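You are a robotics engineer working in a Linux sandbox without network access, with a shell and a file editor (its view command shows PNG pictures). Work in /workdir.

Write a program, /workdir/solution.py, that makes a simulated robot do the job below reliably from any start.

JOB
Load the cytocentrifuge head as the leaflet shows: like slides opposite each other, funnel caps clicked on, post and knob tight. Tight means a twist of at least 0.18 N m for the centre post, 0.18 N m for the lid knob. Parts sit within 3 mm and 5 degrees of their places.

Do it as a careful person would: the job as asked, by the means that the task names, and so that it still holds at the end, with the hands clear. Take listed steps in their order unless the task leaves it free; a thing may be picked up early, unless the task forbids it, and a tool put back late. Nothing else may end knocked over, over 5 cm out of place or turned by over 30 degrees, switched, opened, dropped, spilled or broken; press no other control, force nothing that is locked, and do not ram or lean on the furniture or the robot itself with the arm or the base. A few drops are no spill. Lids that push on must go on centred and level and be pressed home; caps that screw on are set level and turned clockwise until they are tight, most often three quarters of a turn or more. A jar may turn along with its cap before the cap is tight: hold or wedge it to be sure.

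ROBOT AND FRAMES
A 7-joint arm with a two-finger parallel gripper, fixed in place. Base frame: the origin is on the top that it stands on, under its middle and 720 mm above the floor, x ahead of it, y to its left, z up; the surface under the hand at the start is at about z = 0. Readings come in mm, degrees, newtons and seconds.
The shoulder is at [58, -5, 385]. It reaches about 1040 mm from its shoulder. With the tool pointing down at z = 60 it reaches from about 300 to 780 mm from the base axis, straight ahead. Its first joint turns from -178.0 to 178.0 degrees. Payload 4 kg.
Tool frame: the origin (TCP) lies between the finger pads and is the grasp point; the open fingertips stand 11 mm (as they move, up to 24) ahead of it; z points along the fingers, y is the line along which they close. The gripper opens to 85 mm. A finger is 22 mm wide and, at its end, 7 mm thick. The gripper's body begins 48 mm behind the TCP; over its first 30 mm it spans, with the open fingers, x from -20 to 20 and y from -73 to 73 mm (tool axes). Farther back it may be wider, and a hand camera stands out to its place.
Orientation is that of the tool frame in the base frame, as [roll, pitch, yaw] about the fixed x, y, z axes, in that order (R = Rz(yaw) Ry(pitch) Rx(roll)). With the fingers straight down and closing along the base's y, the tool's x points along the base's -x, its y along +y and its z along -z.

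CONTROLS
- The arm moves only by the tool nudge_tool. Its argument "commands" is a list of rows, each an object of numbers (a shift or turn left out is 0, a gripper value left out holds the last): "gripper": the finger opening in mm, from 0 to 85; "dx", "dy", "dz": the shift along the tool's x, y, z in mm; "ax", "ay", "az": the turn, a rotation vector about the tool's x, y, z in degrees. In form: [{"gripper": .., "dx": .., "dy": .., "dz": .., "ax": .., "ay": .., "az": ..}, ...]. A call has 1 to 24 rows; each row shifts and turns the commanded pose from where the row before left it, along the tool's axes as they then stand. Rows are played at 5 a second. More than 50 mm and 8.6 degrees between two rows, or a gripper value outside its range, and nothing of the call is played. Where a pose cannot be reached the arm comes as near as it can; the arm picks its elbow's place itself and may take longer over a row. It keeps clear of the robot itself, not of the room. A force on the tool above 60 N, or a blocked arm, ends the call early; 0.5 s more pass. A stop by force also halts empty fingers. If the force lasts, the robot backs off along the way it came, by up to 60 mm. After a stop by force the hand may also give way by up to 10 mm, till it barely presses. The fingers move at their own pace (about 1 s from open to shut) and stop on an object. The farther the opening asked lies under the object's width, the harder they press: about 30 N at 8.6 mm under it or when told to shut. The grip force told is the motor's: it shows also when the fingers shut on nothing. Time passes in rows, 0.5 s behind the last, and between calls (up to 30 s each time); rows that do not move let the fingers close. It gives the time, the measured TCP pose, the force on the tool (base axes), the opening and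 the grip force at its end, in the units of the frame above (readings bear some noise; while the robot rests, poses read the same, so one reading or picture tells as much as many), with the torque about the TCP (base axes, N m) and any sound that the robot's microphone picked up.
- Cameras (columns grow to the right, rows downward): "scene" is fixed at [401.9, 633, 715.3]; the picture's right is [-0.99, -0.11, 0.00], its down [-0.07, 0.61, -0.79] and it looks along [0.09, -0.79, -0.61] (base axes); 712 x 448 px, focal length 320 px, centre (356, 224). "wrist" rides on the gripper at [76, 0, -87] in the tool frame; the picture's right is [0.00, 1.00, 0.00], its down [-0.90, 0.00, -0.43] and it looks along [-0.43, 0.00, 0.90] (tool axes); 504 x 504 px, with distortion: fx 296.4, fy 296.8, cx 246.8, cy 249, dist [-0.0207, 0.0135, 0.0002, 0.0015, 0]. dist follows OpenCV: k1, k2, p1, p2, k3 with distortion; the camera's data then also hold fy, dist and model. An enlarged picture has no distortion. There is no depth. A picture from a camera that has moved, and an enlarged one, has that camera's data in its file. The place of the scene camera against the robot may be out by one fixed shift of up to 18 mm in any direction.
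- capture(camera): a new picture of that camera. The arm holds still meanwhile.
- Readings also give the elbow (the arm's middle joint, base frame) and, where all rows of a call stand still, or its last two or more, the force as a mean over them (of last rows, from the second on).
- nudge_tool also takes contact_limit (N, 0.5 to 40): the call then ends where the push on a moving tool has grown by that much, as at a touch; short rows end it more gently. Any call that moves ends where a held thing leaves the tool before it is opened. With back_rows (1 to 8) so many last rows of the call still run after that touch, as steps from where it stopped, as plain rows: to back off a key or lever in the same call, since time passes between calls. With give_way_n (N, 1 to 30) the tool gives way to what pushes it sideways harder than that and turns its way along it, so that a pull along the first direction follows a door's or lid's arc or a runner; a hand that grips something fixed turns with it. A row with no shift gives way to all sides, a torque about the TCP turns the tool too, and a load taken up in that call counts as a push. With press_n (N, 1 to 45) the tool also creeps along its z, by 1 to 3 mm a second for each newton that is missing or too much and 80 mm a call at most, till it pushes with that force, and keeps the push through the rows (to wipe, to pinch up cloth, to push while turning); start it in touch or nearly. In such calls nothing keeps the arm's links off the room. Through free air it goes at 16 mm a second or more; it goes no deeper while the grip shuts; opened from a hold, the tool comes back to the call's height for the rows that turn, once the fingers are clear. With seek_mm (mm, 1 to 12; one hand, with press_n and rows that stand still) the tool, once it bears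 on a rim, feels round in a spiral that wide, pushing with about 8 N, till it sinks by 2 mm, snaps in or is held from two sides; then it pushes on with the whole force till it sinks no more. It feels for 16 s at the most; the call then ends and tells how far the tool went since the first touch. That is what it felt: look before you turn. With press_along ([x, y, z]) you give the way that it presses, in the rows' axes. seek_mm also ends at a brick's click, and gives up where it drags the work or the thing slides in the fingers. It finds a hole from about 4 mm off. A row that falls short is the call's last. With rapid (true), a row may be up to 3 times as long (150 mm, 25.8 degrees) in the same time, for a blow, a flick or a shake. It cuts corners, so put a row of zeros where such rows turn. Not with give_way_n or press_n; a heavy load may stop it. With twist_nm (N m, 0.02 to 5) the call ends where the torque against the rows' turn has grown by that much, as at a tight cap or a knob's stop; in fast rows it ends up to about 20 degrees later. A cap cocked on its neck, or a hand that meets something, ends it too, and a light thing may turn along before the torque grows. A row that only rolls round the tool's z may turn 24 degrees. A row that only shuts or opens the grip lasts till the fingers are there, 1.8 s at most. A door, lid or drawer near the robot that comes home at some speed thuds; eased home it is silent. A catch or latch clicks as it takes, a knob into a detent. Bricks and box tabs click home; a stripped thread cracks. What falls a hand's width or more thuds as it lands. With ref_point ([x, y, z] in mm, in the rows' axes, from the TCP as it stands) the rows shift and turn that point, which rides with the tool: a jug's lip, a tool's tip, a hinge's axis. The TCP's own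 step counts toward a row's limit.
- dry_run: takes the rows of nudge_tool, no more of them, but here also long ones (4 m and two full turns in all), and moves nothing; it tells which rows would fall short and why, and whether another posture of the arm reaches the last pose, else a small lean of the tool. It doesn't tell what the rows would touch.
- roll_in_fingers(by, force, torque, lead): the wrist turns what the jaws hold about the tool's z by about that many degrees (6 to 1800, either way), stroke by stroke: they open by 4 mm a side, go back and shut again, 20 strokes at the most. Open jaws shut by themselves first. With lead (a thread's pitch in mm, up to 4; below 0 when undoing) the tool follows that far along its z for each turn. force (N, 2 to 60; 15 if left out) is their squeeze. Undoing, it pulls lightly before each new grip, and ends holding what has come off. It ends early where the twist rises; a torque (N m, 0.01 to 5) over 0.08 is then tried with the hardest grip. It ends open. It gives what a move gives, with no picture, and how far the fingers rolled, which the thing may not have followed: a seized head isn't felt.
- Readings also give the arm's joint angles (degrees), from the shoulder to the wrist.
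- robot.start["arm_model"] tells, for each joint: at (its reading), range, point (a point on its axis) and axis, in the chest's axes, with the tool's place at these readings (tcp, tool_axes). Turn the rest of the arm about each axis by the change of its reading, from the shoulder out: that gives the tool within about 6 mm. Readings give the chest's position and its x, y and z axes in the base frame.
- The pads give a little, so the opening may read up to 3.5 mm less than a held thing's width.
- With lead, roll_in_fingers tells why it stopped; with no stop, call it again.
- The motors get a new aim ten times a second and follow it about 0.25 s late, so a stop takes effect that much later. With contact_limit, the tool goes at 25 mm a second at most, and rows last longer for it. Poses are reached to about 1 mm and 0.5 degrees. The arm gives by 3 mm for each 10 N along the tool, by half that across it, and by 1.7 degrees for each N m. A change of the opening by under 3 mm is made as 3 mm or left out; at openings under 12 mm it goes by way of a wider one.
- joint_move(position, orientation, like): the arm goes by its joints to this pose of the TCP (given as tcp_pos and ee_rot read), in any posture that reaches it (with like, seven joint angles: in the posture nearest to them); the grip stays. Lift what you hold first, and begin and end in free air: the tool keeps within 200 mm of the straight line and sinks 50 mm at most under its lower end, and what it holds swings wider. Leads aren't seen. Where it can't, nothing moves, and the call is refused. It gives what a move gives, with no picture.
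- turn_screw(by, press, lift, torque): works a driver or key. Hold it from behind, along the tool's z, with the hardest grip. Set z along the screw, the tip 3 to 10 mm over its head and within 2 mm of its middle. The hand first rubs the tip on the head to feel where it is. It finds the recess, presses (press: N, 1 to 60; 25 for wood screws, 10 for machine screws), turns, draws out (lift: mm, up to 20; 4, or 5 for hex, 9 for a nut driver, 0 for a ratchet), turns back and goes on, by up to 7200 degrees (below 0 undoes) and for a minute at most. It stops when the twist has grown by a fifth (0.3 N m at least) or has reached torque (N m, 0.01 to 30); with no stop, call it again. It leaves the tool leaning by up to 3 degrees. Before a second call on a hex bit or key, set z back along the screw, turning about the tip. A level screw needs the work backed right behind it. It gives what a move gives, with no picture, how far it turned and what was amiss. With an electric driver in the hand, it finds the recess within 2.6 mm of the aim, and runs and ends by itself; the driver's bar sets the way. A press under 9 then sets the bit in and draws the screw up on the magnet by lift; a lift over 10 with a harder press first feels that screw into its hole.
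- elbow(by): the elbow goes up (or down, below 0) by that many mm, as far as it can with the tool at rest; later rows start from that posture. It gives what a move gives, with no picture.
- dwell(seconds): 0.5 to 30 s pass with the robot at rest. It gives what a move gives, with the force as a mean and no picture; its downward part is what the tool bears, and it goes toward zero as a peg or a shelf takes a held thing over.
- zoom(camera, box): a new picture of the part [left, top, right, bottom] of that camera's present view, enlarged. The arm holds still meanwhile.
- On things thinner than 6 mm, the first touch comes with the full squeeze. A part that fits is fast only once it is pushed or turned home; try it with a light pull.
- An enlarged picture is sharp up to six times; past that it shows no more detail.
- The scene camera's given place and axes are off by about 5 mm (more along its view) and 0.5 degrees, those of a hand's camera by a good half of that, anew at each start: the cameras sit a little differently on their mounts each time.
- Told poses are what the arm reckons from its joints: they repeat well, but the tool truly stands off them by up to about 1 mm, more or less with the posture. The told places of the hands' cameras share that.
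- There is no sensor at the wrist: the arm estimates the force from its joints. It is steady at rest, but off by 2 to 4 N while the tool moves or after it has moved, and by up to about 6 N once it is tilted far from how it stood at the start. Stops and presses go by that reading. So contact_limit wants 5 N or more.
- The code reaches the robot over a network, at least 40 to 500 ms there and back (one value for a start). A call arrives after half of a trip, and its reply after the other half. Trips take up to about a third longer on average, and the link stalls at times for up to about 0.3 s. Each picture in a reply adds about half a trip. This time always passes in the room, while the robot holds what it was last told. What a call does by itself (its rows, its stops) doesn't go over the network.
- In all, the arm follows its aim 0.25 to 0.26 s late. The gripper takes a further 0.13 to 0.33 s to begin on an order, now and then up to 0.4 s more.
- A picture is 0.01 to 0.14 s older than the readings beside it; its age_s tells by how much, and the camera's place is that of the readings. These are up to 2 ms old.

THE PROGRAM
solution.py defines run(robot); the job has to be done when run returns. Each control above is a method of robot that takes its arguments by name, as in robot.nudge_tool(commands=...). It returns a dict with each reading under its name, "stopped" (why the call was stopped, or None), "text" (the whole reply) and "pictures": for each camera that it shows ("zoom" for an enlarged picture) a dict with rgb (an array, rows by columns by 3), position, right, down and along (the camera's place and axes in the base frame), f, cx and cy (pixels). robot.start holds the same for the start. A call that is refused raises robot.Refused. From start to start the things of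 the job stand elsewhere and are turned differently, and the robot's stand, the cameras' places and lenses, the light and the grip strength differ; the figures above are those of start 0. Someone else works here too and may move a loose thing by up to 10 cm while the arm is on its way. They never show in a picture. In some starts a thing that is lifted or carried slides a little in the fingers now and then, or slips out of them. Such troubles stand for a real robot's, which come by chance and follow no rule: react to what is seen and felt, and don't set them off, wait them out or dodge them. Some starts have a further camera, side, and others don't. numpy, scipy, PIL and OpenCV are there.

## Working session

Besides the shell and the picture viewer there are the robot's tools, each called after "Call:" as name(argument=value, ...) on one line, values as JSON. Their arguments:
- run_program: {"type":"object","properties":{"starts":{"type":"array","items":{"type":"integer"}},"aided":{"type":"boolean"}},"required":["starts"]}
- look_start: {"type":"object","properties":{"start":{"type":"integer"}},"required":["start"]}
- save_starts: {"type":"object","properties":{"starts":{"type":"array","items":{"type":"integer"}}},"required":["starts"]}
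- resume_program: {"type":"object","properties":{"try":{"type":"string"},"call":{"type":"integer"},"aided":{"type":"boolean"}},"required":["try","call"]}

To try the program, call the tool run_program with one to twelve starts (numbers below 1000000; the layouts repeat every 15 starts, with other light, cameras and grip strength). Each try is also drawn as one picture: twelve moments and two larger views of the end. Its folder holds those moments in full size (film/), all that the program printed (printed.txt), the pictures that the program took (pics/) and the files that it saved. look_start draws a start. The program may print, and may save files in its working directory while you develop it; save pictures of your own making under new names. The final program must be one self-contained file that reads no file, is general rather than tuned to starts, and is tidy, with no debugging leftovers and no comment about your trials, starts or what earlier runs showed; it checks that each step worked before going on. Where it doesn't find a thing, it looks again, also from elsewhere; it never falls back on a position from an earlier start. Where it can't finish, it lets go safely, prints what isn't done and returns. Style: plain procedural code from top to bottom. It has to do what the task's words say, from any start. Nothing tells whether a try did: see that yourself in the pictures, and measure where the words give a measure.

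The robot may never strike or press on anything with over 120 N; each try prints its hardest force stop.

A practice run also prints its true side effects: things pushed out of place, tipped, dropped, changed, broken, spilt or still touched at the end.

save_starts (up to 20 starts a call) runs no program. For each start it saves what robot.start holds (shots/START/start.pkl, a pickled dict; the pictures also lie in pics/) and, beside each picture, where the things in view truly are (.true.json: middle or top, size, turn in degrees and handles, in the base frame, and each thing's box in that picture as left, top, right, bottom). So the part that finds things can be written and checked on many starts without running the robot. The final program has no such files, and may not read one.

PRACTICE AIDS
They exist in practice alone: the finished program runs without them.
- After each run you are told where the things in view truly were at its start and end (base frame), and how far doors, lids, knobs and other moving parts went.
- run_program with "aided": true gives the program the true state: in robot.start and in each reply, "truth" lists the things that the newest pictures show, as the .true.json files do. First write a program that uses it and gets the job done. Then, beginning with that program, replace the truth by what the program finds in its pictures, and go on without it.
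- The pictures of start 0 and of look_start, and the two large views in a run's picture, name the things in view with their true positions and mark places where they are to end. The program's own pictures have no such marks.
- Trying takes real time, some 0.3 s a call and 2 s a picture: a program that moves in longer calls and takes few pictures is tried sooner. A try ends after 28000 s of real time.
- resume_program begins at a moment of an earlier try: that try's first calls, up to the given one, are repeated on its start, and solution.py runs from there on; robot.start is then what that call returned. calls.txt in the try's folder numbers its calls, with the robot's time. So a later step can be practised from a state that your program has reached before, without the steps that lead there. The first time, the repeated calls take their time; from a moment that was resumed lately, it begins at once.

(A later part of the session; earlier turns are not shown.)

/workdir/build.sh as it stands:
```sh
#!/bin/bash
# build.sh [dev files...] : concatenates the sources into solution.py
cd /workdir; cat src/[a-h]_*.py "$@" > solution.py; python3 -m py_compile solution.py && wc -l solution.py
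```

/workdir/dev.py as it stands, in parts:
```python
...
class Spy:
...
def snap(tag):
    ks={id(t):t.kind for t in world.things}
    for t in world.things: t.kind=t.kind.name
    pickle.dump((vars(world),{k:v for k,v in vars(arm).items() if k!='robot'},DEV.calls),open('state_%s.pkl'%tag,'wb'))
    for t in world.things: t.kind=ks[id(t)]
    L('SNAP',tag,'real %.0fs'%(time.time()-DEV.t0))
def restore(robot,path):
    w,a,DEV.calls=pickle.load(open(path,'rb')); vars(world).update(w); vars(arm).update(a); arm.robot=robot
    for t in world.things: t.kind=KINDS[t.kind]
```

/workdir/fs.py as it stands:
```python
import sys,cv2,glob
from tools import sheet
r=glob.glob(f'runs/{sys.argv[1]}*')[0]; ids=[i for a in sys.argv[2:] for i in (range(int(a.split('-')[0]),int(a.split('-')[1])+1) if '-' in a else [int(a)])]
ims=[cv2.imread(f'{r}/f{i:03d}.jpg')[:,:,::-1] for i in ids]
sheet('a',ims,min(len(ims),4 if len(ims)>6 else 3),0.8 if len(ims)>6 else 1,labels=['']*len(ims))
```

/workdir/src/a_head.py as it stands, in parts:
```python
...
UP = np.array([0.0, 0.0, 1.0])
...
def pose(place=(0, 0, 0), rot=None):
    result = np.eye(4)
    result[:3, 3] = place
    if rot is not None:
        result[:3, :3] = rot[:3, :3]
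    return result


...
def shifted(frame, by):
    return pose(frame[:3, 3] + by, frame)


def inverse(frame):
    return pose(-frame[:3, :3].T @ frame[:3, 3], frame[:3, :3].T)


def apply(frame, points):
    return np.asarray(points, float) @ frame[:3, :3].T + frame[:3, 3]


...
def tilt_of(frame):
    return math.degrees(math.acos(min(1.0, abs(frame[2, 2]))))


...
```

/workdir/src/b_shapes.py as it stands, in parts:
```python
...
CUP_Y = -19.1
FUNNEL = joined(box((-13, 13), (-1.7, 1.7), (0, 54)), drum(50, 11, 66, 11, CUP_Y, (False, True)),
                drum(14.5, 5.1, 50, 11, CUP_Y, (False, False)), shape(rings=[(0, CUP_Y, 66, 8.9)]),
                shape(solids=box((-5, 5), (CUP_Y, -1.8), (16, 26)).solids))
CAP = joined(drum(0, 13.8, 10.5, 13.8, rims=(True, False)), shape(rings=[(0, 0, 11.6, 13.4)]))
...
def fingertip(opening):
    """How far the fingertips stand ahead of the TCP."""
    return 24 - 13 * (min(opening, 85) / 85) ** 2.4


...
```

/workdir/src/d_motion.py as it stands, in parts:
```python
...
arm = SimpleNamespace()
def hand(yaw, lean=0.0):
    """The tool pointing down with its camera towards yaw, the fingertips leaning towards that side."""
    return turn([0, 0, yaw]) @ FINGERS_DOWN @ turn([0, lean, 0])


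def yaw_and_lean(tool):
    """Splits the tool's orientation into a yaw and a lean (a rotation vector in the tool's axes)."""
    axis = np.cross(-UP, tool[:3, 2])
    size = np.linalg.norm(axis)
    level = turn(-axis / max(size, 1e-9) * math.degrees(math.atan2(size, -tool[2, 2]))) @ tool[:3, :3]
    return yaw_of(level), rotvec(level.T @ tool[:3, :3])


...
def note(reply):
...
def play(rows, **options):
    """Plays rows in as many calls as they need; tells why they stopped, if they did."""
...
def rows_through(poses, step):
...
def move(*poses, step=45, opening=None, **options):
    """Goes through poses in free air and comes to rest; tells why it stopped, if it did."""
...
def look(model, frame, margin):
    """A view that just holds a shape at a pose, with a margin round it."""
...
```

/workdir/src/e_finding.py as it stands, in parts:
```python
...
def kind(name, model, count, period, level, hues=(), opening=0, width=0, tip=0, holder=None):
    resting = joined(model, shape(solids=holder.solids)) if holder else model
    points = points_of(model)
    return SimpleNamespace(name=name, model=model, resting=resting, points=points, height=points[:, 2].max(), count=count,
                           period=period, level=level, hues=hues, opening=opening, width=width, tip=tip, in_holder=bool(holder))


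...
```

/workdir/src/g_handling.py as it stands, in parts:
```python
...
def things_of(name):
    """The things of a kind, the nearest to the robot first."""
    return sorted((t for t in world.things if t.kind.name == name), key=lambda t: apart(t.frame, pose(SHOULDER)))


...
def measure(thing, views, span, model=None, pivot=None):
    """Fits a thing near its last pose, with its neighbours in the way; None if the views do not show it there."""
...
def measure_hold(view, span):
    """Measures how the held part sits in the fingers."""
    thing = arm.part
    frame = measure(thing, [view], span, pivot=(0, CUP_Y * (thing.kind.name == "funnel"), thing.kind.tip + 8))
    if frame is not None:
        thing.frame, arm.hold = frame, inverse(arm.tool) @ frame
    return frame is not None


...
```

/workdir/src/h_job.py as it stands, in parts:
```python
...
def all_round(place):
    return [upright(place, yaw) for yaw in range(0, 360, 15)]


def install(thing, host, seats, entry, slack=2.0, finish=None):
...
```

```bash
cd /workdir && cut -c1-210 runs/012_start0/log.txt; python3 fs.py 012 0-5
```

```text
149 nudge_tool 13  t375/342 [ 563.2 -253.4   82.8] F [-0.5  1.5  0.9] Tz 0.25 op 43.9 0.1 
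150   FIT 0 grip cap 0.80 d [ 0.3 -0.3  0. ] [0. 0. 0.] at [ 565.  -253.7    4. ] y0.0 tilt0.0
151 nudge_tool 4  t377/346 [ 564.8 -253.4   46.2] F [0.5 1.1 0.6] Tz 0.33 op 43.9 0.1 
152 nudge_tool 3 {'contact_limit': 12} t378/349 [ 564.3 -253.4   28.3] F [-0.3  0.9  1.5] Tz 0.41 op 43.9 0.0 
153 nudge_tool 3  t380/352 [ 564.3 -253.5   28.4] F [-0.4  0.8  1.5] Tz 0.42 op 26.9 29.9 
154 nudge_tool 6  t382/357 [ 564.5 -253.8   63.7] F [ 0.2  0.9 -0.6] Tz -0.08 op 26.9 29.6 
155 nudge_tool 13  t385/366 [514.7  15.9 190. ] F [-1.   0.5  0.4] Tz 0.34 op 26.9 30.0 
156   FIT 1 check_head plate 0.85 d [-0.4  0.4 -0.2] [ 0.  0. -0.] at [549.8 -18.6  11.8] y46.8 tilt0.0
157   FIT 2 measure_hold cap 0.67 d [-1.5  0.  -0.7] [ 3.3  6.9 -0. ] at [513.9  15.8 164.9] y-12.7 tilt7.5
158 nudge_tool 5  t388/376 [513.6  17.4 155.8] F [-0.1  0.9  1.3] Tz 0.31 op 26.9 29.7 
159   FIT 3 measure_hold cap 0.74 d [0.6 0.3 0.3] [-0.6 -1.3 -0. ] at [516.1  15.3 131.1] y-13.5 tilt1.8
159   FIT 4 insert funnel 1.00 d [0.4 1.2 0. ] [ 1.3 -0.1  0.1] at [500.6  29.2  24. ] y46.9 tilt1.2
160 nudge_tool 3  t390/383 [513.3  16.5 117.9] F [0. 0. 1.] Tz 0.08 op 26.9 29.9 
161 nudge_tool 3  t391/386 [514.2  16.4 118.2] F [ 0.  -0.1  1.1] Tz 0.17 op 26.9 29.8 
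162 nudge_tool 16 {'contact_limit': 9.0} t394/401 [515.   16.5 106.5] F [-0.5  1.5  4.7] Tz 0.23 op 26.9 29.8 stopped in row 14: the force on the tool changed by as much as was ask
163 nudge_tool 6 {'press_n': 10} t396/410 [516.7  15.1 104.9] F [0.  0.  8.9] Tz 0.20 op 26.9 29.2 
164 nudge_tool 6 {'press_n': 18} t398/419 [519.   12.8 102.3] F [-0.1 -2.5 17.8] Tz 0.32 op 26.9 30.0 
165 nudge_tool 6 {'press_n': 26} t400/429 [521.5  10.2  98.9] F [ 0.6 -4.8 24.7] Tz 0.17 op 26.5 30.0  heard: snap
166 nudge_tool 6 {'press_n': 34} t401/441 [524.4   7.8  95.3] F [ 1.6 -8.7 31.9] Tz 0.26 op 26.5 30.0 
167 nudge_tool 6 {'press_n': 42} t403/452 [524.7   8.7  76.6] F [ 0.  -6.4 29.7] Tz 0.41 op 26.0 29.9 
168 nudge_tool 3  t406/463 [523.3   8.9  78.5] F [0.3 0.4 0.3] Tz 0.23 op 37.3 0.1 
169 nudge_tool 4  t407/466 [512.1  17.4 117.4] F [1.  0.4 1.4] Tz 0.16 op 37.3 0.1 
170   FIT 5 install cap 0.34 d [-0.1  1.6 -1.1] [-0.7  3.9 -0. ] at [527.    8.9  50.6] y-13.3 tilt3.7
```

View /workdir/v/a.png

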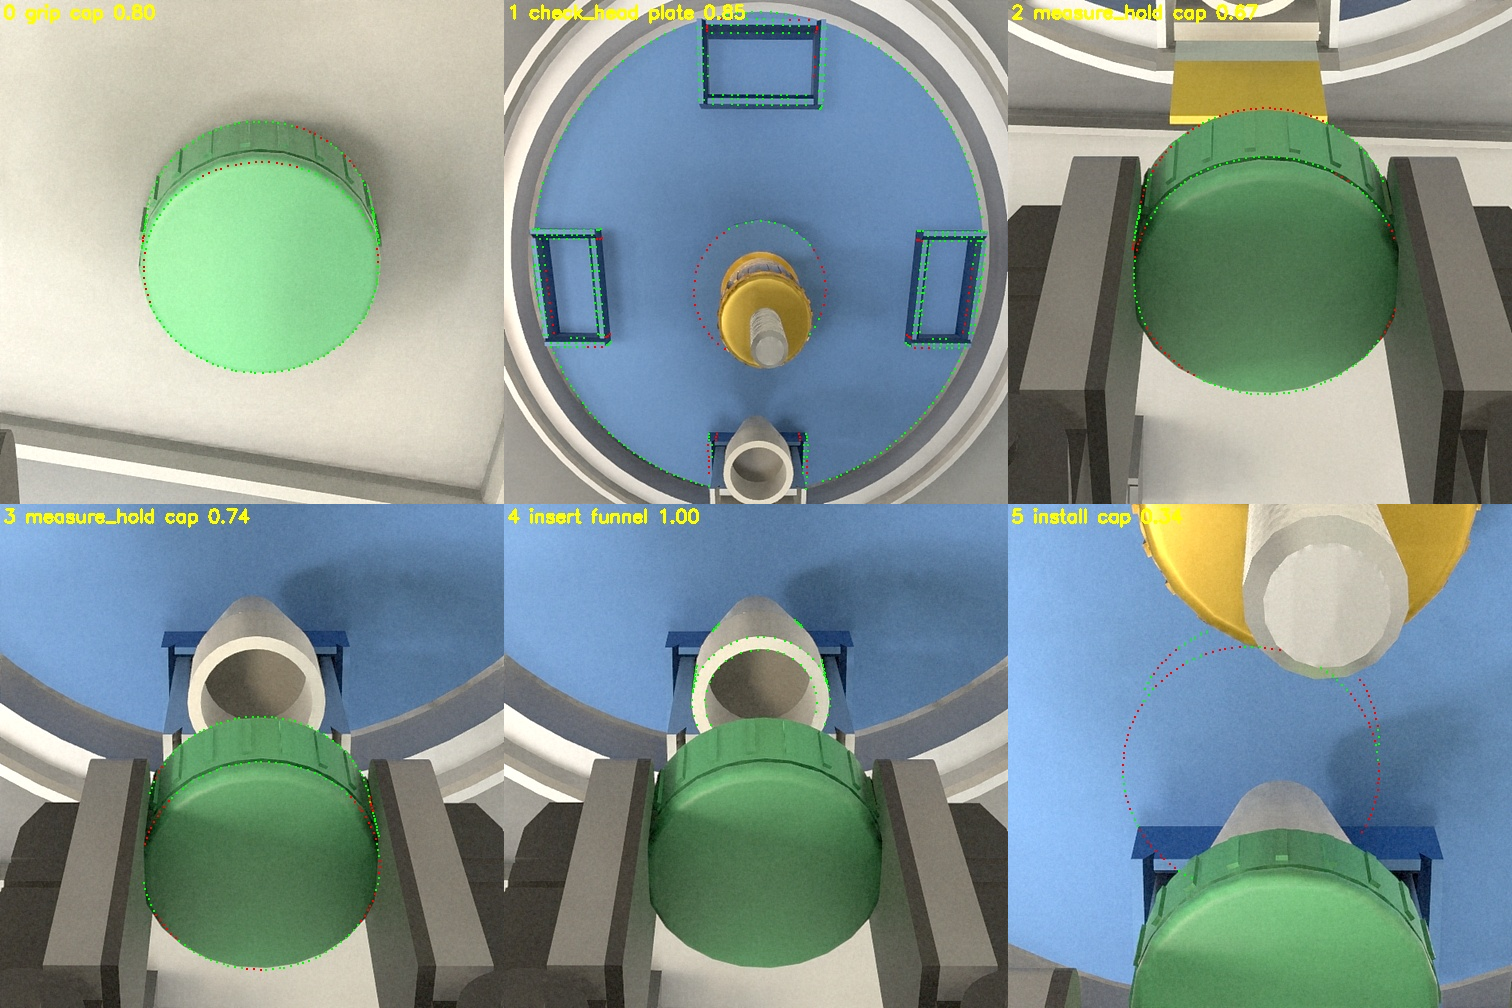

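```bash
cd /workdir && python3 - <<'E'
s=open('src/g_handling.py').read()
s=s.replace("    thing = arm.part\n    frame = measure(thing, [view], span,","    thing = arm.part\n    if thing.kind.height < 25:\n        span = (*span[:3], 0, 0, 0)\n    frame = measure(thing, [view], span,")
open('src/g_handling.py','w').write(s)
E
cat > x2.py <<'E'
def run(robot):
    robot=Spy(robot); restore(robot,'/workdir/runs/011_start0/state_funnel.pkl')
    try:
        f=[t for t in things_of('funnel') if t.placed][0]
        def press(seat):
            print('touch',(inverse(seat)@arm.part.frame)[:3,3]); snap('touch')
            for n in range(9):
                r=note(robot.nudge_tool(commands=[{'dz':1.5},{'dz':0.0},{'dz':0.0}])); e=inverse(f.frame)@arm.part.frame
                print(n,e[:3,3]-[0,CUP_Y,57],'tilt %.1f'%tilt_of(e),arm.force@f.frame[:3,:3],r.get('heard'),'snap' in r['text'])
                if 'snap' in r['text']: print(list(r)); break
            v=look(FUNNEL,f.frame,30); cv2.imwrite('press.jpg',v.image[:,:,::-1]*1.3)
            play([{'dz':-1.5}]*(n+1))
            arm.aim,arm.aim_known=arm.tool,False
        install(things_of('cap')[0],f,all_round((0,CUP_Y,57)),9,8,press); snap('cap')
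    except Exception: traceback.print_exc(file=sys.stdout)
E
./build.sh dev.py x2.py
```

```text
1130 solution.py
```

Call:
resume_program(try="011_start0", call=148)

```text
start 0: the program ran to its end; ended at 407 s after 25 calls; force stops 0; side effects: none; picture: runs/013_start0/film.png
truly, at the start (base frame, mm): rotor bowl middle [550.0, -19.0, 26.0], turned 136.0 degrees; carrier plate middle [312.0, 75.0, 16.0], turned 135.0 degrees; slide clip middle [489.0, 166.0, 33.0], turned 135.0 degrees; cell slide middle [445.0, 123.0, 42.0], turned 135.0 degrees; sample funnel middle [899.0, -206.0, 37.0], turned 139.0 degrees; slide clip middle [440.0, 216.0, 33.0], turned 135.0 degrees; cell slide middle [347.0, 222.0, 42.0], turned 135.0 degrees; sample funnel middle [846.0, -160.0, 37.0], turned 139.0 degrees; slide clip middle [391.0, 266.0, 33.0], turned 135.0 degrees; cell slide middle [396.0, 172.0, 42.0], turned 135.0 degrees; sample funnel middle [793.0, -114.0, 37.0], turned 139.0 degrees; slide clip middle [342.0, 315.0, 33.0], turned 135.0 degrees; cell slide middle [298.0, 272.0, 42.0], turned 135.0 degrees; sample funnel middle [740.0, -68.0, 37.0], turned 139.0 degrees; rotor lid middle [729.0, -302.0, 52.0], turned 139.0 degrees; funnel cap middle [677.0, -125.0, 10.0], turned 139.0 degrees
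truly, at the end (base frame, mm): rotor bowl middle [550.0, -19.0, 26.0], turned 136.0 degrees; carrier plate middle [551.0, -19.0, 24.0], turned 137.0 degrees; slide clip middle [489.0, 166.0, 33.0], turned 135.0 degrees; cell slide middle [445.0, 123.0, 42.0], turned 135.0 degrees; sample funnel middle [899.0, -206.0, 37.0], turned 139.0 degrees; slide clip middle [440.0, 216.0, 33.0], turned 135.0 degrees; cell slide middle [347.0, 222.0, 42.0], turned 135.0 degrees; sample funnel middle [846.0, -160.0, 37.0], turned 139.0 degrees; slide clip middle [391.0, 266.0, 33.0], turned 135.0 degrees; cell slide middle [396.0, 172.0, 42.0], turned 135.0 degrees; sample funnel middle [793.0, -114.0, 37.0], turned 139.0 degrees; slide clip middle [499.0, 30.0, 47.0], turned 47.0 degrees; cell slide middle [497.0, 32.0, 62.0], turned 47.0 degrees; sample funnel middle [511.0, 19.0, 57.0], turned 47.0 degrees; rotor lid middle [729.0, -302.0, 52.0], turned 139.0 degrees; funnel cap middle [677.0, -125.0, 10.0], turned 139.0 degrees
touch [1.4 0.1 1.2]
0 [ 0.9 -0.7  1.1] tilt 0.2 [ 0.9 -0.   4.7] None False
1 [ 0.9 -1.4  0.9] tilt 0.2 [0.6 0.  6.7] None False
2 [ 1.  -2.3  0.4] tilt 0.4 [ 0.3 -0.5 10.2] None False
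3 [ 1.4 -3.3 -0.1] tilt 0.4 [-0.7 -1.3 11.2] None False
4 [ 1.2 -3.8 -0.5] tilt 0.6 [-1.3 -1.6 13.6] None False
5 [ 1.1 -4.4 -1. ] tilt 0.7 [-2.8 -2.9 16.1] None False
6 [ 1.1 -4.6 -2.2] tilt 0.5 [-2.4 -2.7 16.3] snap True
['stopped', 'text', 'clock', 'tcp_pos', 'ee_rot', 'ft_force', 'mean force', 'ft_torque', 'opening', 'grasp_force', 'joint angles', 'elbow', "joints allow a turn about the tool's z of", 'chest position', 'chest axes', 'heard', 'pictures']
[ WARN:0@115.273] global loadsave.cpp:1063 imwrite_ Unsupported depth image for selected encoder is fallbacked to CV_8U.
cap in seat [-0.2 -0.5  1.2] [-0.8  2.4  0.2]
```

```bash
cd /workdir && cat > x2.py <<'E'
def run(robot):
    robot=Spy(robot); restore(robot,'/workdir/runs/011_start0/state_funnel.pkl')
    try:
        f=[t for t in things_of('funnel') if t.placed][0]
        cap=things_of('cap')[0]
        install(cap,f,all_round((0,CUP_Y,57)),9,8); snap('cap')
        tool=pose(apply(cap.frame,(0,0,12+fingertip(0))),hand(yaw_and_lean(arm.tool)[0]))
        move(shifted(tool,6*UP),opening=0)
        print(move(shifted(tool,-5*UP),step=1.5,contact_limit=6),(inverse(tool)@arm.tool)[:3,3])
        start=arm.tool; ims=[]
        for n in range(16):
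            goal=shifted(arm.aim,(start-arm.tool)[:3,3]*(0.8,0.8,0)-2*UP)
            r=note(robot.nudge_tool(commands=rows_through([goal],45)+[{'dz':0.0}])); arm.aim=goal
            print(n,(arm.tool-start)[:3,3]@f.frame[:3,:3],arm.force@f.frame[:3,:3],r.get('heard'))
            if n==0 or arm.force[2]>45: ims.append(look(FUNNEL,f.frame,30).image)
            if arm.force[2]>45: break
        cv2.imwrite('press.jpg',(np.hstack(ims)[:,:,::-1]*1.3).clip(0,255).astype(np.uint8))
        move(shifted(start,50*UP),opening=40)
        measure(cap,[look(CAP,cap.frame,8)],(3,3,3,0,0,0))
    except Exception: traceback.print_exc(file=sys.stdout)
E
./build.sh dev.py x2.py
```

```text
1135 solution.py
```

Call:
resume_program(try="011_start0", call=148)

```text
start 0: the program ran to its end; ended at 416 s after 37 calls; force stops 0; side effects: none; picture: runs/014_start0/film.png
truly, at the start (base frame, mm): rotor bowl middle [550.0, -19.0, 26.0], turned 136.0 degrees; carrier plate middle [312.0, 75.0, 16.0], turned 135.0 degrees; slide clip middle [489.0, 166.0, 33.0], turned 135.0 degrees; cell slide middle [445.0, 123.0, 42.0], turned 135.0 degrees; sample funnel middle [899.0, -206.0, 37.0], turned 139.0 degrees; slide clip middle [440.0, 216.0, 33.0], turned 135.0 degrees; cell slide middle [347.0, 222.0, 42.0], turned 135.0 degrees; sample funnel middle [846.0, -160.0, 37.0], turned 139.0 degrees; slide clip middle [391.0, 266.0, 33.0], turned 135.0 degrees; cell slide middle [396.0, 172.0, 42.0], turned 135.0 degrees; sample funnel middle [793.0, -114.0, 37.0], turned 139.0 degrees; slide clip middle [342.0, 315.0, 33.0], turned 135.0 degrees; cell slide middle [298.0, 272.0, 42.0], turned 135.0 degrees; sample funnel middle [740.0, -68.0, 37.0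], turned 139.0 degrees; rotor lid middle [729.0, -302.0, 52.0], turned 139.0 degrees; funnel cap middle [677.0, -125.0, 10.0], turned 139.0 degrees
truly, at the end (base frame, mm): rotor bowl middle [550.0, -19.0, 26.0], turned 136.0 degrees; carrier plate middle [551.0, -19.0, 24.0], turned 137.0 degrees; slide clip middle [489.0, 166.0, 33.0], turned 135.0 degrees; cell slide middle [445.0, 123.0, 42.0], turned 135.0 degrees; sample funnel middle [899.0, -206.0, 37.0], turned 139.0 degrees; slide clip middle [440.0, 216.0, 33.0], turned 135.0 degrees; cell slide middle [347.0, 222.0, 42.0], turned 135.0 degrees; sample funnel middle [846.0, -160.0, 37.0], turned 139.0 degrees; slide clip middle [391.0, 266.0, 33.0], turned 135.0 degrees; cell slide middle [396.0, 172.0, 42.0], turned 135.0 degrees; sample funnel middle [793.0, -114.0, 37.0], turned 139.0 degrees; slide clip middle [499.0, 30.0, 47.0], turned 47.0 degrees; cell slide middle [497.0, 32.0, 62.0], turned 47.0 degrees; sample funnel middle [511.0, 19.0, 57.0], turned 47.0 degrees; rotor lid middle [729.0, -302.0, 52.0], turned 139.0 degrees; funnel cap middle [677.0, -125.0, 10.0], turned 139.0 degrees
cap in seat [0.4 0.1 1.9] [ 0.7 -0.5 -0.1]
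stopped in row 8: the force on the tool changed by as much as was asked; the commanded pose now lies on the row's line, as far along as the tool got [0.7 0.1 0.9]
0 [ 0.3  0.1 -0.4] [-0.1  0.8  4.5] None
1 [ 0.3 -0.7 -0.4] [0.4 0.2 7.4] None
2 [ 0.3 -0.9 -0.6] [0.4 0.7 9. ] None
3 [ 0.7 -1.  -1.6] [-0.3 -0.4 12.2] None
4 [ 0.5 -1.  -2.1] [-0.6 -0.4 14.6] None
5 [-0.1 -0.7 -2.5] [-0.4 -0.3 17.6] snap
6 [ 0.1 -0.5 -2.6] [-1.3 -1.1 20.7] None
7 [ 0.2 -1.  -2.7] [-2.1 -1.3 24.3] None
8 [ 0.  -1.2 -2.9] [-2.2 -1.7 29. ] None
9 [ 0.1 -1.2 -3. ] [-2.6 -2.4 31.5] None
10 [ 0.6 -1.1 -3.3] [-4.  -2.5 35.6] None
11 [ 0.4 -0.9 -3.3] [-3.6 -3.2 39.5] None
12 [ 0.2 -1.5 -3.3] [-4.  -3.9 40.8] None
13 [-0.3 -1.4 -2.8] [-7.  -4.2 48.4] None
```

View /workdir/runs/014_start0/press.jpg

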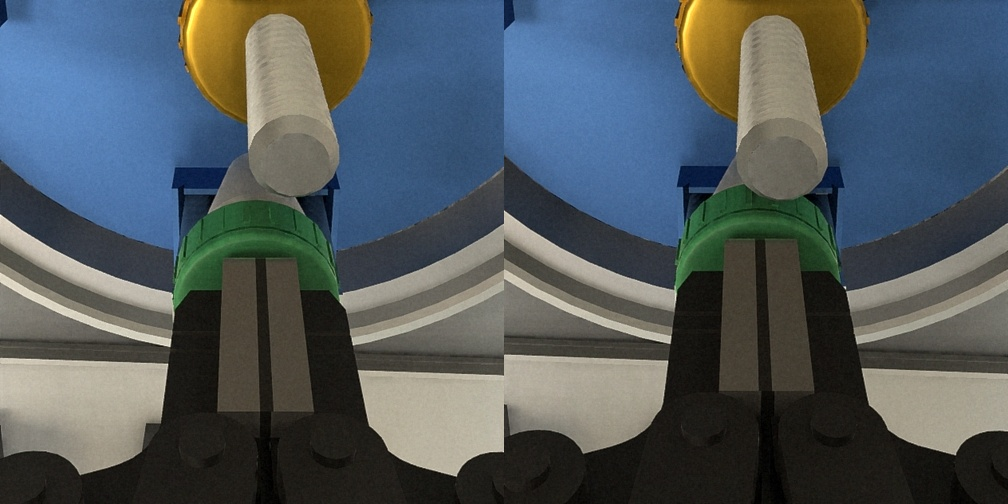

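```bash
cd /workdir && tail -22 runs/014_start0/log.txt | cut -c1-160
```

```text
163 nudge_tool 3  t396/68 [515.2  15.2 105.1] F [0.8 1.  0.7] Tz 0.10 op 37.3 0.0 
164 nudge_tool 4  t397/70 [515.4  15.2 159.9] F [0.3 1.5 0.4] Tz 0.19 op 37.3 0.1 
165   FIT 5 install cap 0.86 d [-0.3  0.4  1. ] [ 0.5 -0.7 -0. ] at [516.   15.3  82.6] y-13.1 tilt1.2
165 SNAP cap real 71s
166 nudge_tool 3  t399/74 [515.5  14.8 124.3] F [-0.7  0.1  0.8] Tz 0.32 op 0.0 23.3 
167 nudge_tool 10 {'contact_limit': 6} t401/80 [516.4  14.3 117.7] F [0.  1.  2.1] Tz 0.17 op 0.0 19.9 stopped in row 8: the force on the tool changed by as muc
168 nudge_tool 2  t402/85 [516.5  14.6 117.3] F [-0.6  0.4  4.5] Tz 0.20 op 0.0 19.9 
170 nudge_tool 2  t403/91 [517.1  14.  117.3] F [0.2 0.4 7.4] Tz 0.24 op 0.0 20.3 
171 nudge_tool 2  t404/96 [517.3  13.9 117.1] F [-0.1  0.7  9. ] Tz 0.15 op 0.0 20.1 
172 nudge_tool 2  t405/100 [517.6  14.2 116.1] F [ 0.2 -0.6 12.2] Tz 0.13 op 0.0 20.3 
173 nudge_tool 2  t406/105 [517.4  14.  115.6] F [ 0.  -0.9 14.6] Tz 0.15 op 0.0 20.3 
174 nudge_tool 2  t407/110 [516.8  13.8 115.2] F [ 0.1 -0.7 17.6] Tz 0.16 op 0.0 19.8  heard: snap
175 nudge_tool 2  t408/114 [516.8  14.  115.1] F [ 0.1 -1.9 20.7] Tz 0.17 op 0.0 20.3 
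176 nudge_tool 2  t409/119 [517.2  13.8 115. ] F [-0.2 -2.7 24.3] Tz 0.20 op 0.0 20.3 
177 nudge_tool 2  t410/125 [517.3  13.5 114.8] F [ 0.  -3.1 29. ] Tz 0.24 op 0.0 20.0 
178 nudge_tool 2  t411/131 [517.3  13.6 114.7] F [ 0.3 -3.8 31.5] Tz 0.21 op 0.0 19.6 
179 nudge_tool 2  t412/136 [517.6  14.  114.4] F [-0.5 -5.  35.6] Tz 0.22 op 0.0 19.8 
180 nudge_tool 2  t413/141 [517.3  14.  114.4] F [ 0.3 -5.2 39.4] Tz 0.20 op 0.0 19.9 
181 nudge_tool 2  t414/147 [517.6  13.5 114.4] F [ 0.5 -6.  40.7] Tz 0.29 op 0.0 19.4 
182 nudge_tool 2  t414/153 [517.2  13.2 114.9] F [-1.2 -8.5 48.3] Tz 0.15 op 0.0 19.8 
184 nudge_tool 4  t416/159 [516.2  14.4 167.2] F [ 0.4  0.8 -0.8] Tz -0.03 op 40.0 0.1 
185   FIT 6 run cap 0.80 d [ 0.1  0.2 -1.1] [0. 0. 0.] at [515.7  15.5  81.5] y-13.0 tilt0.8
```

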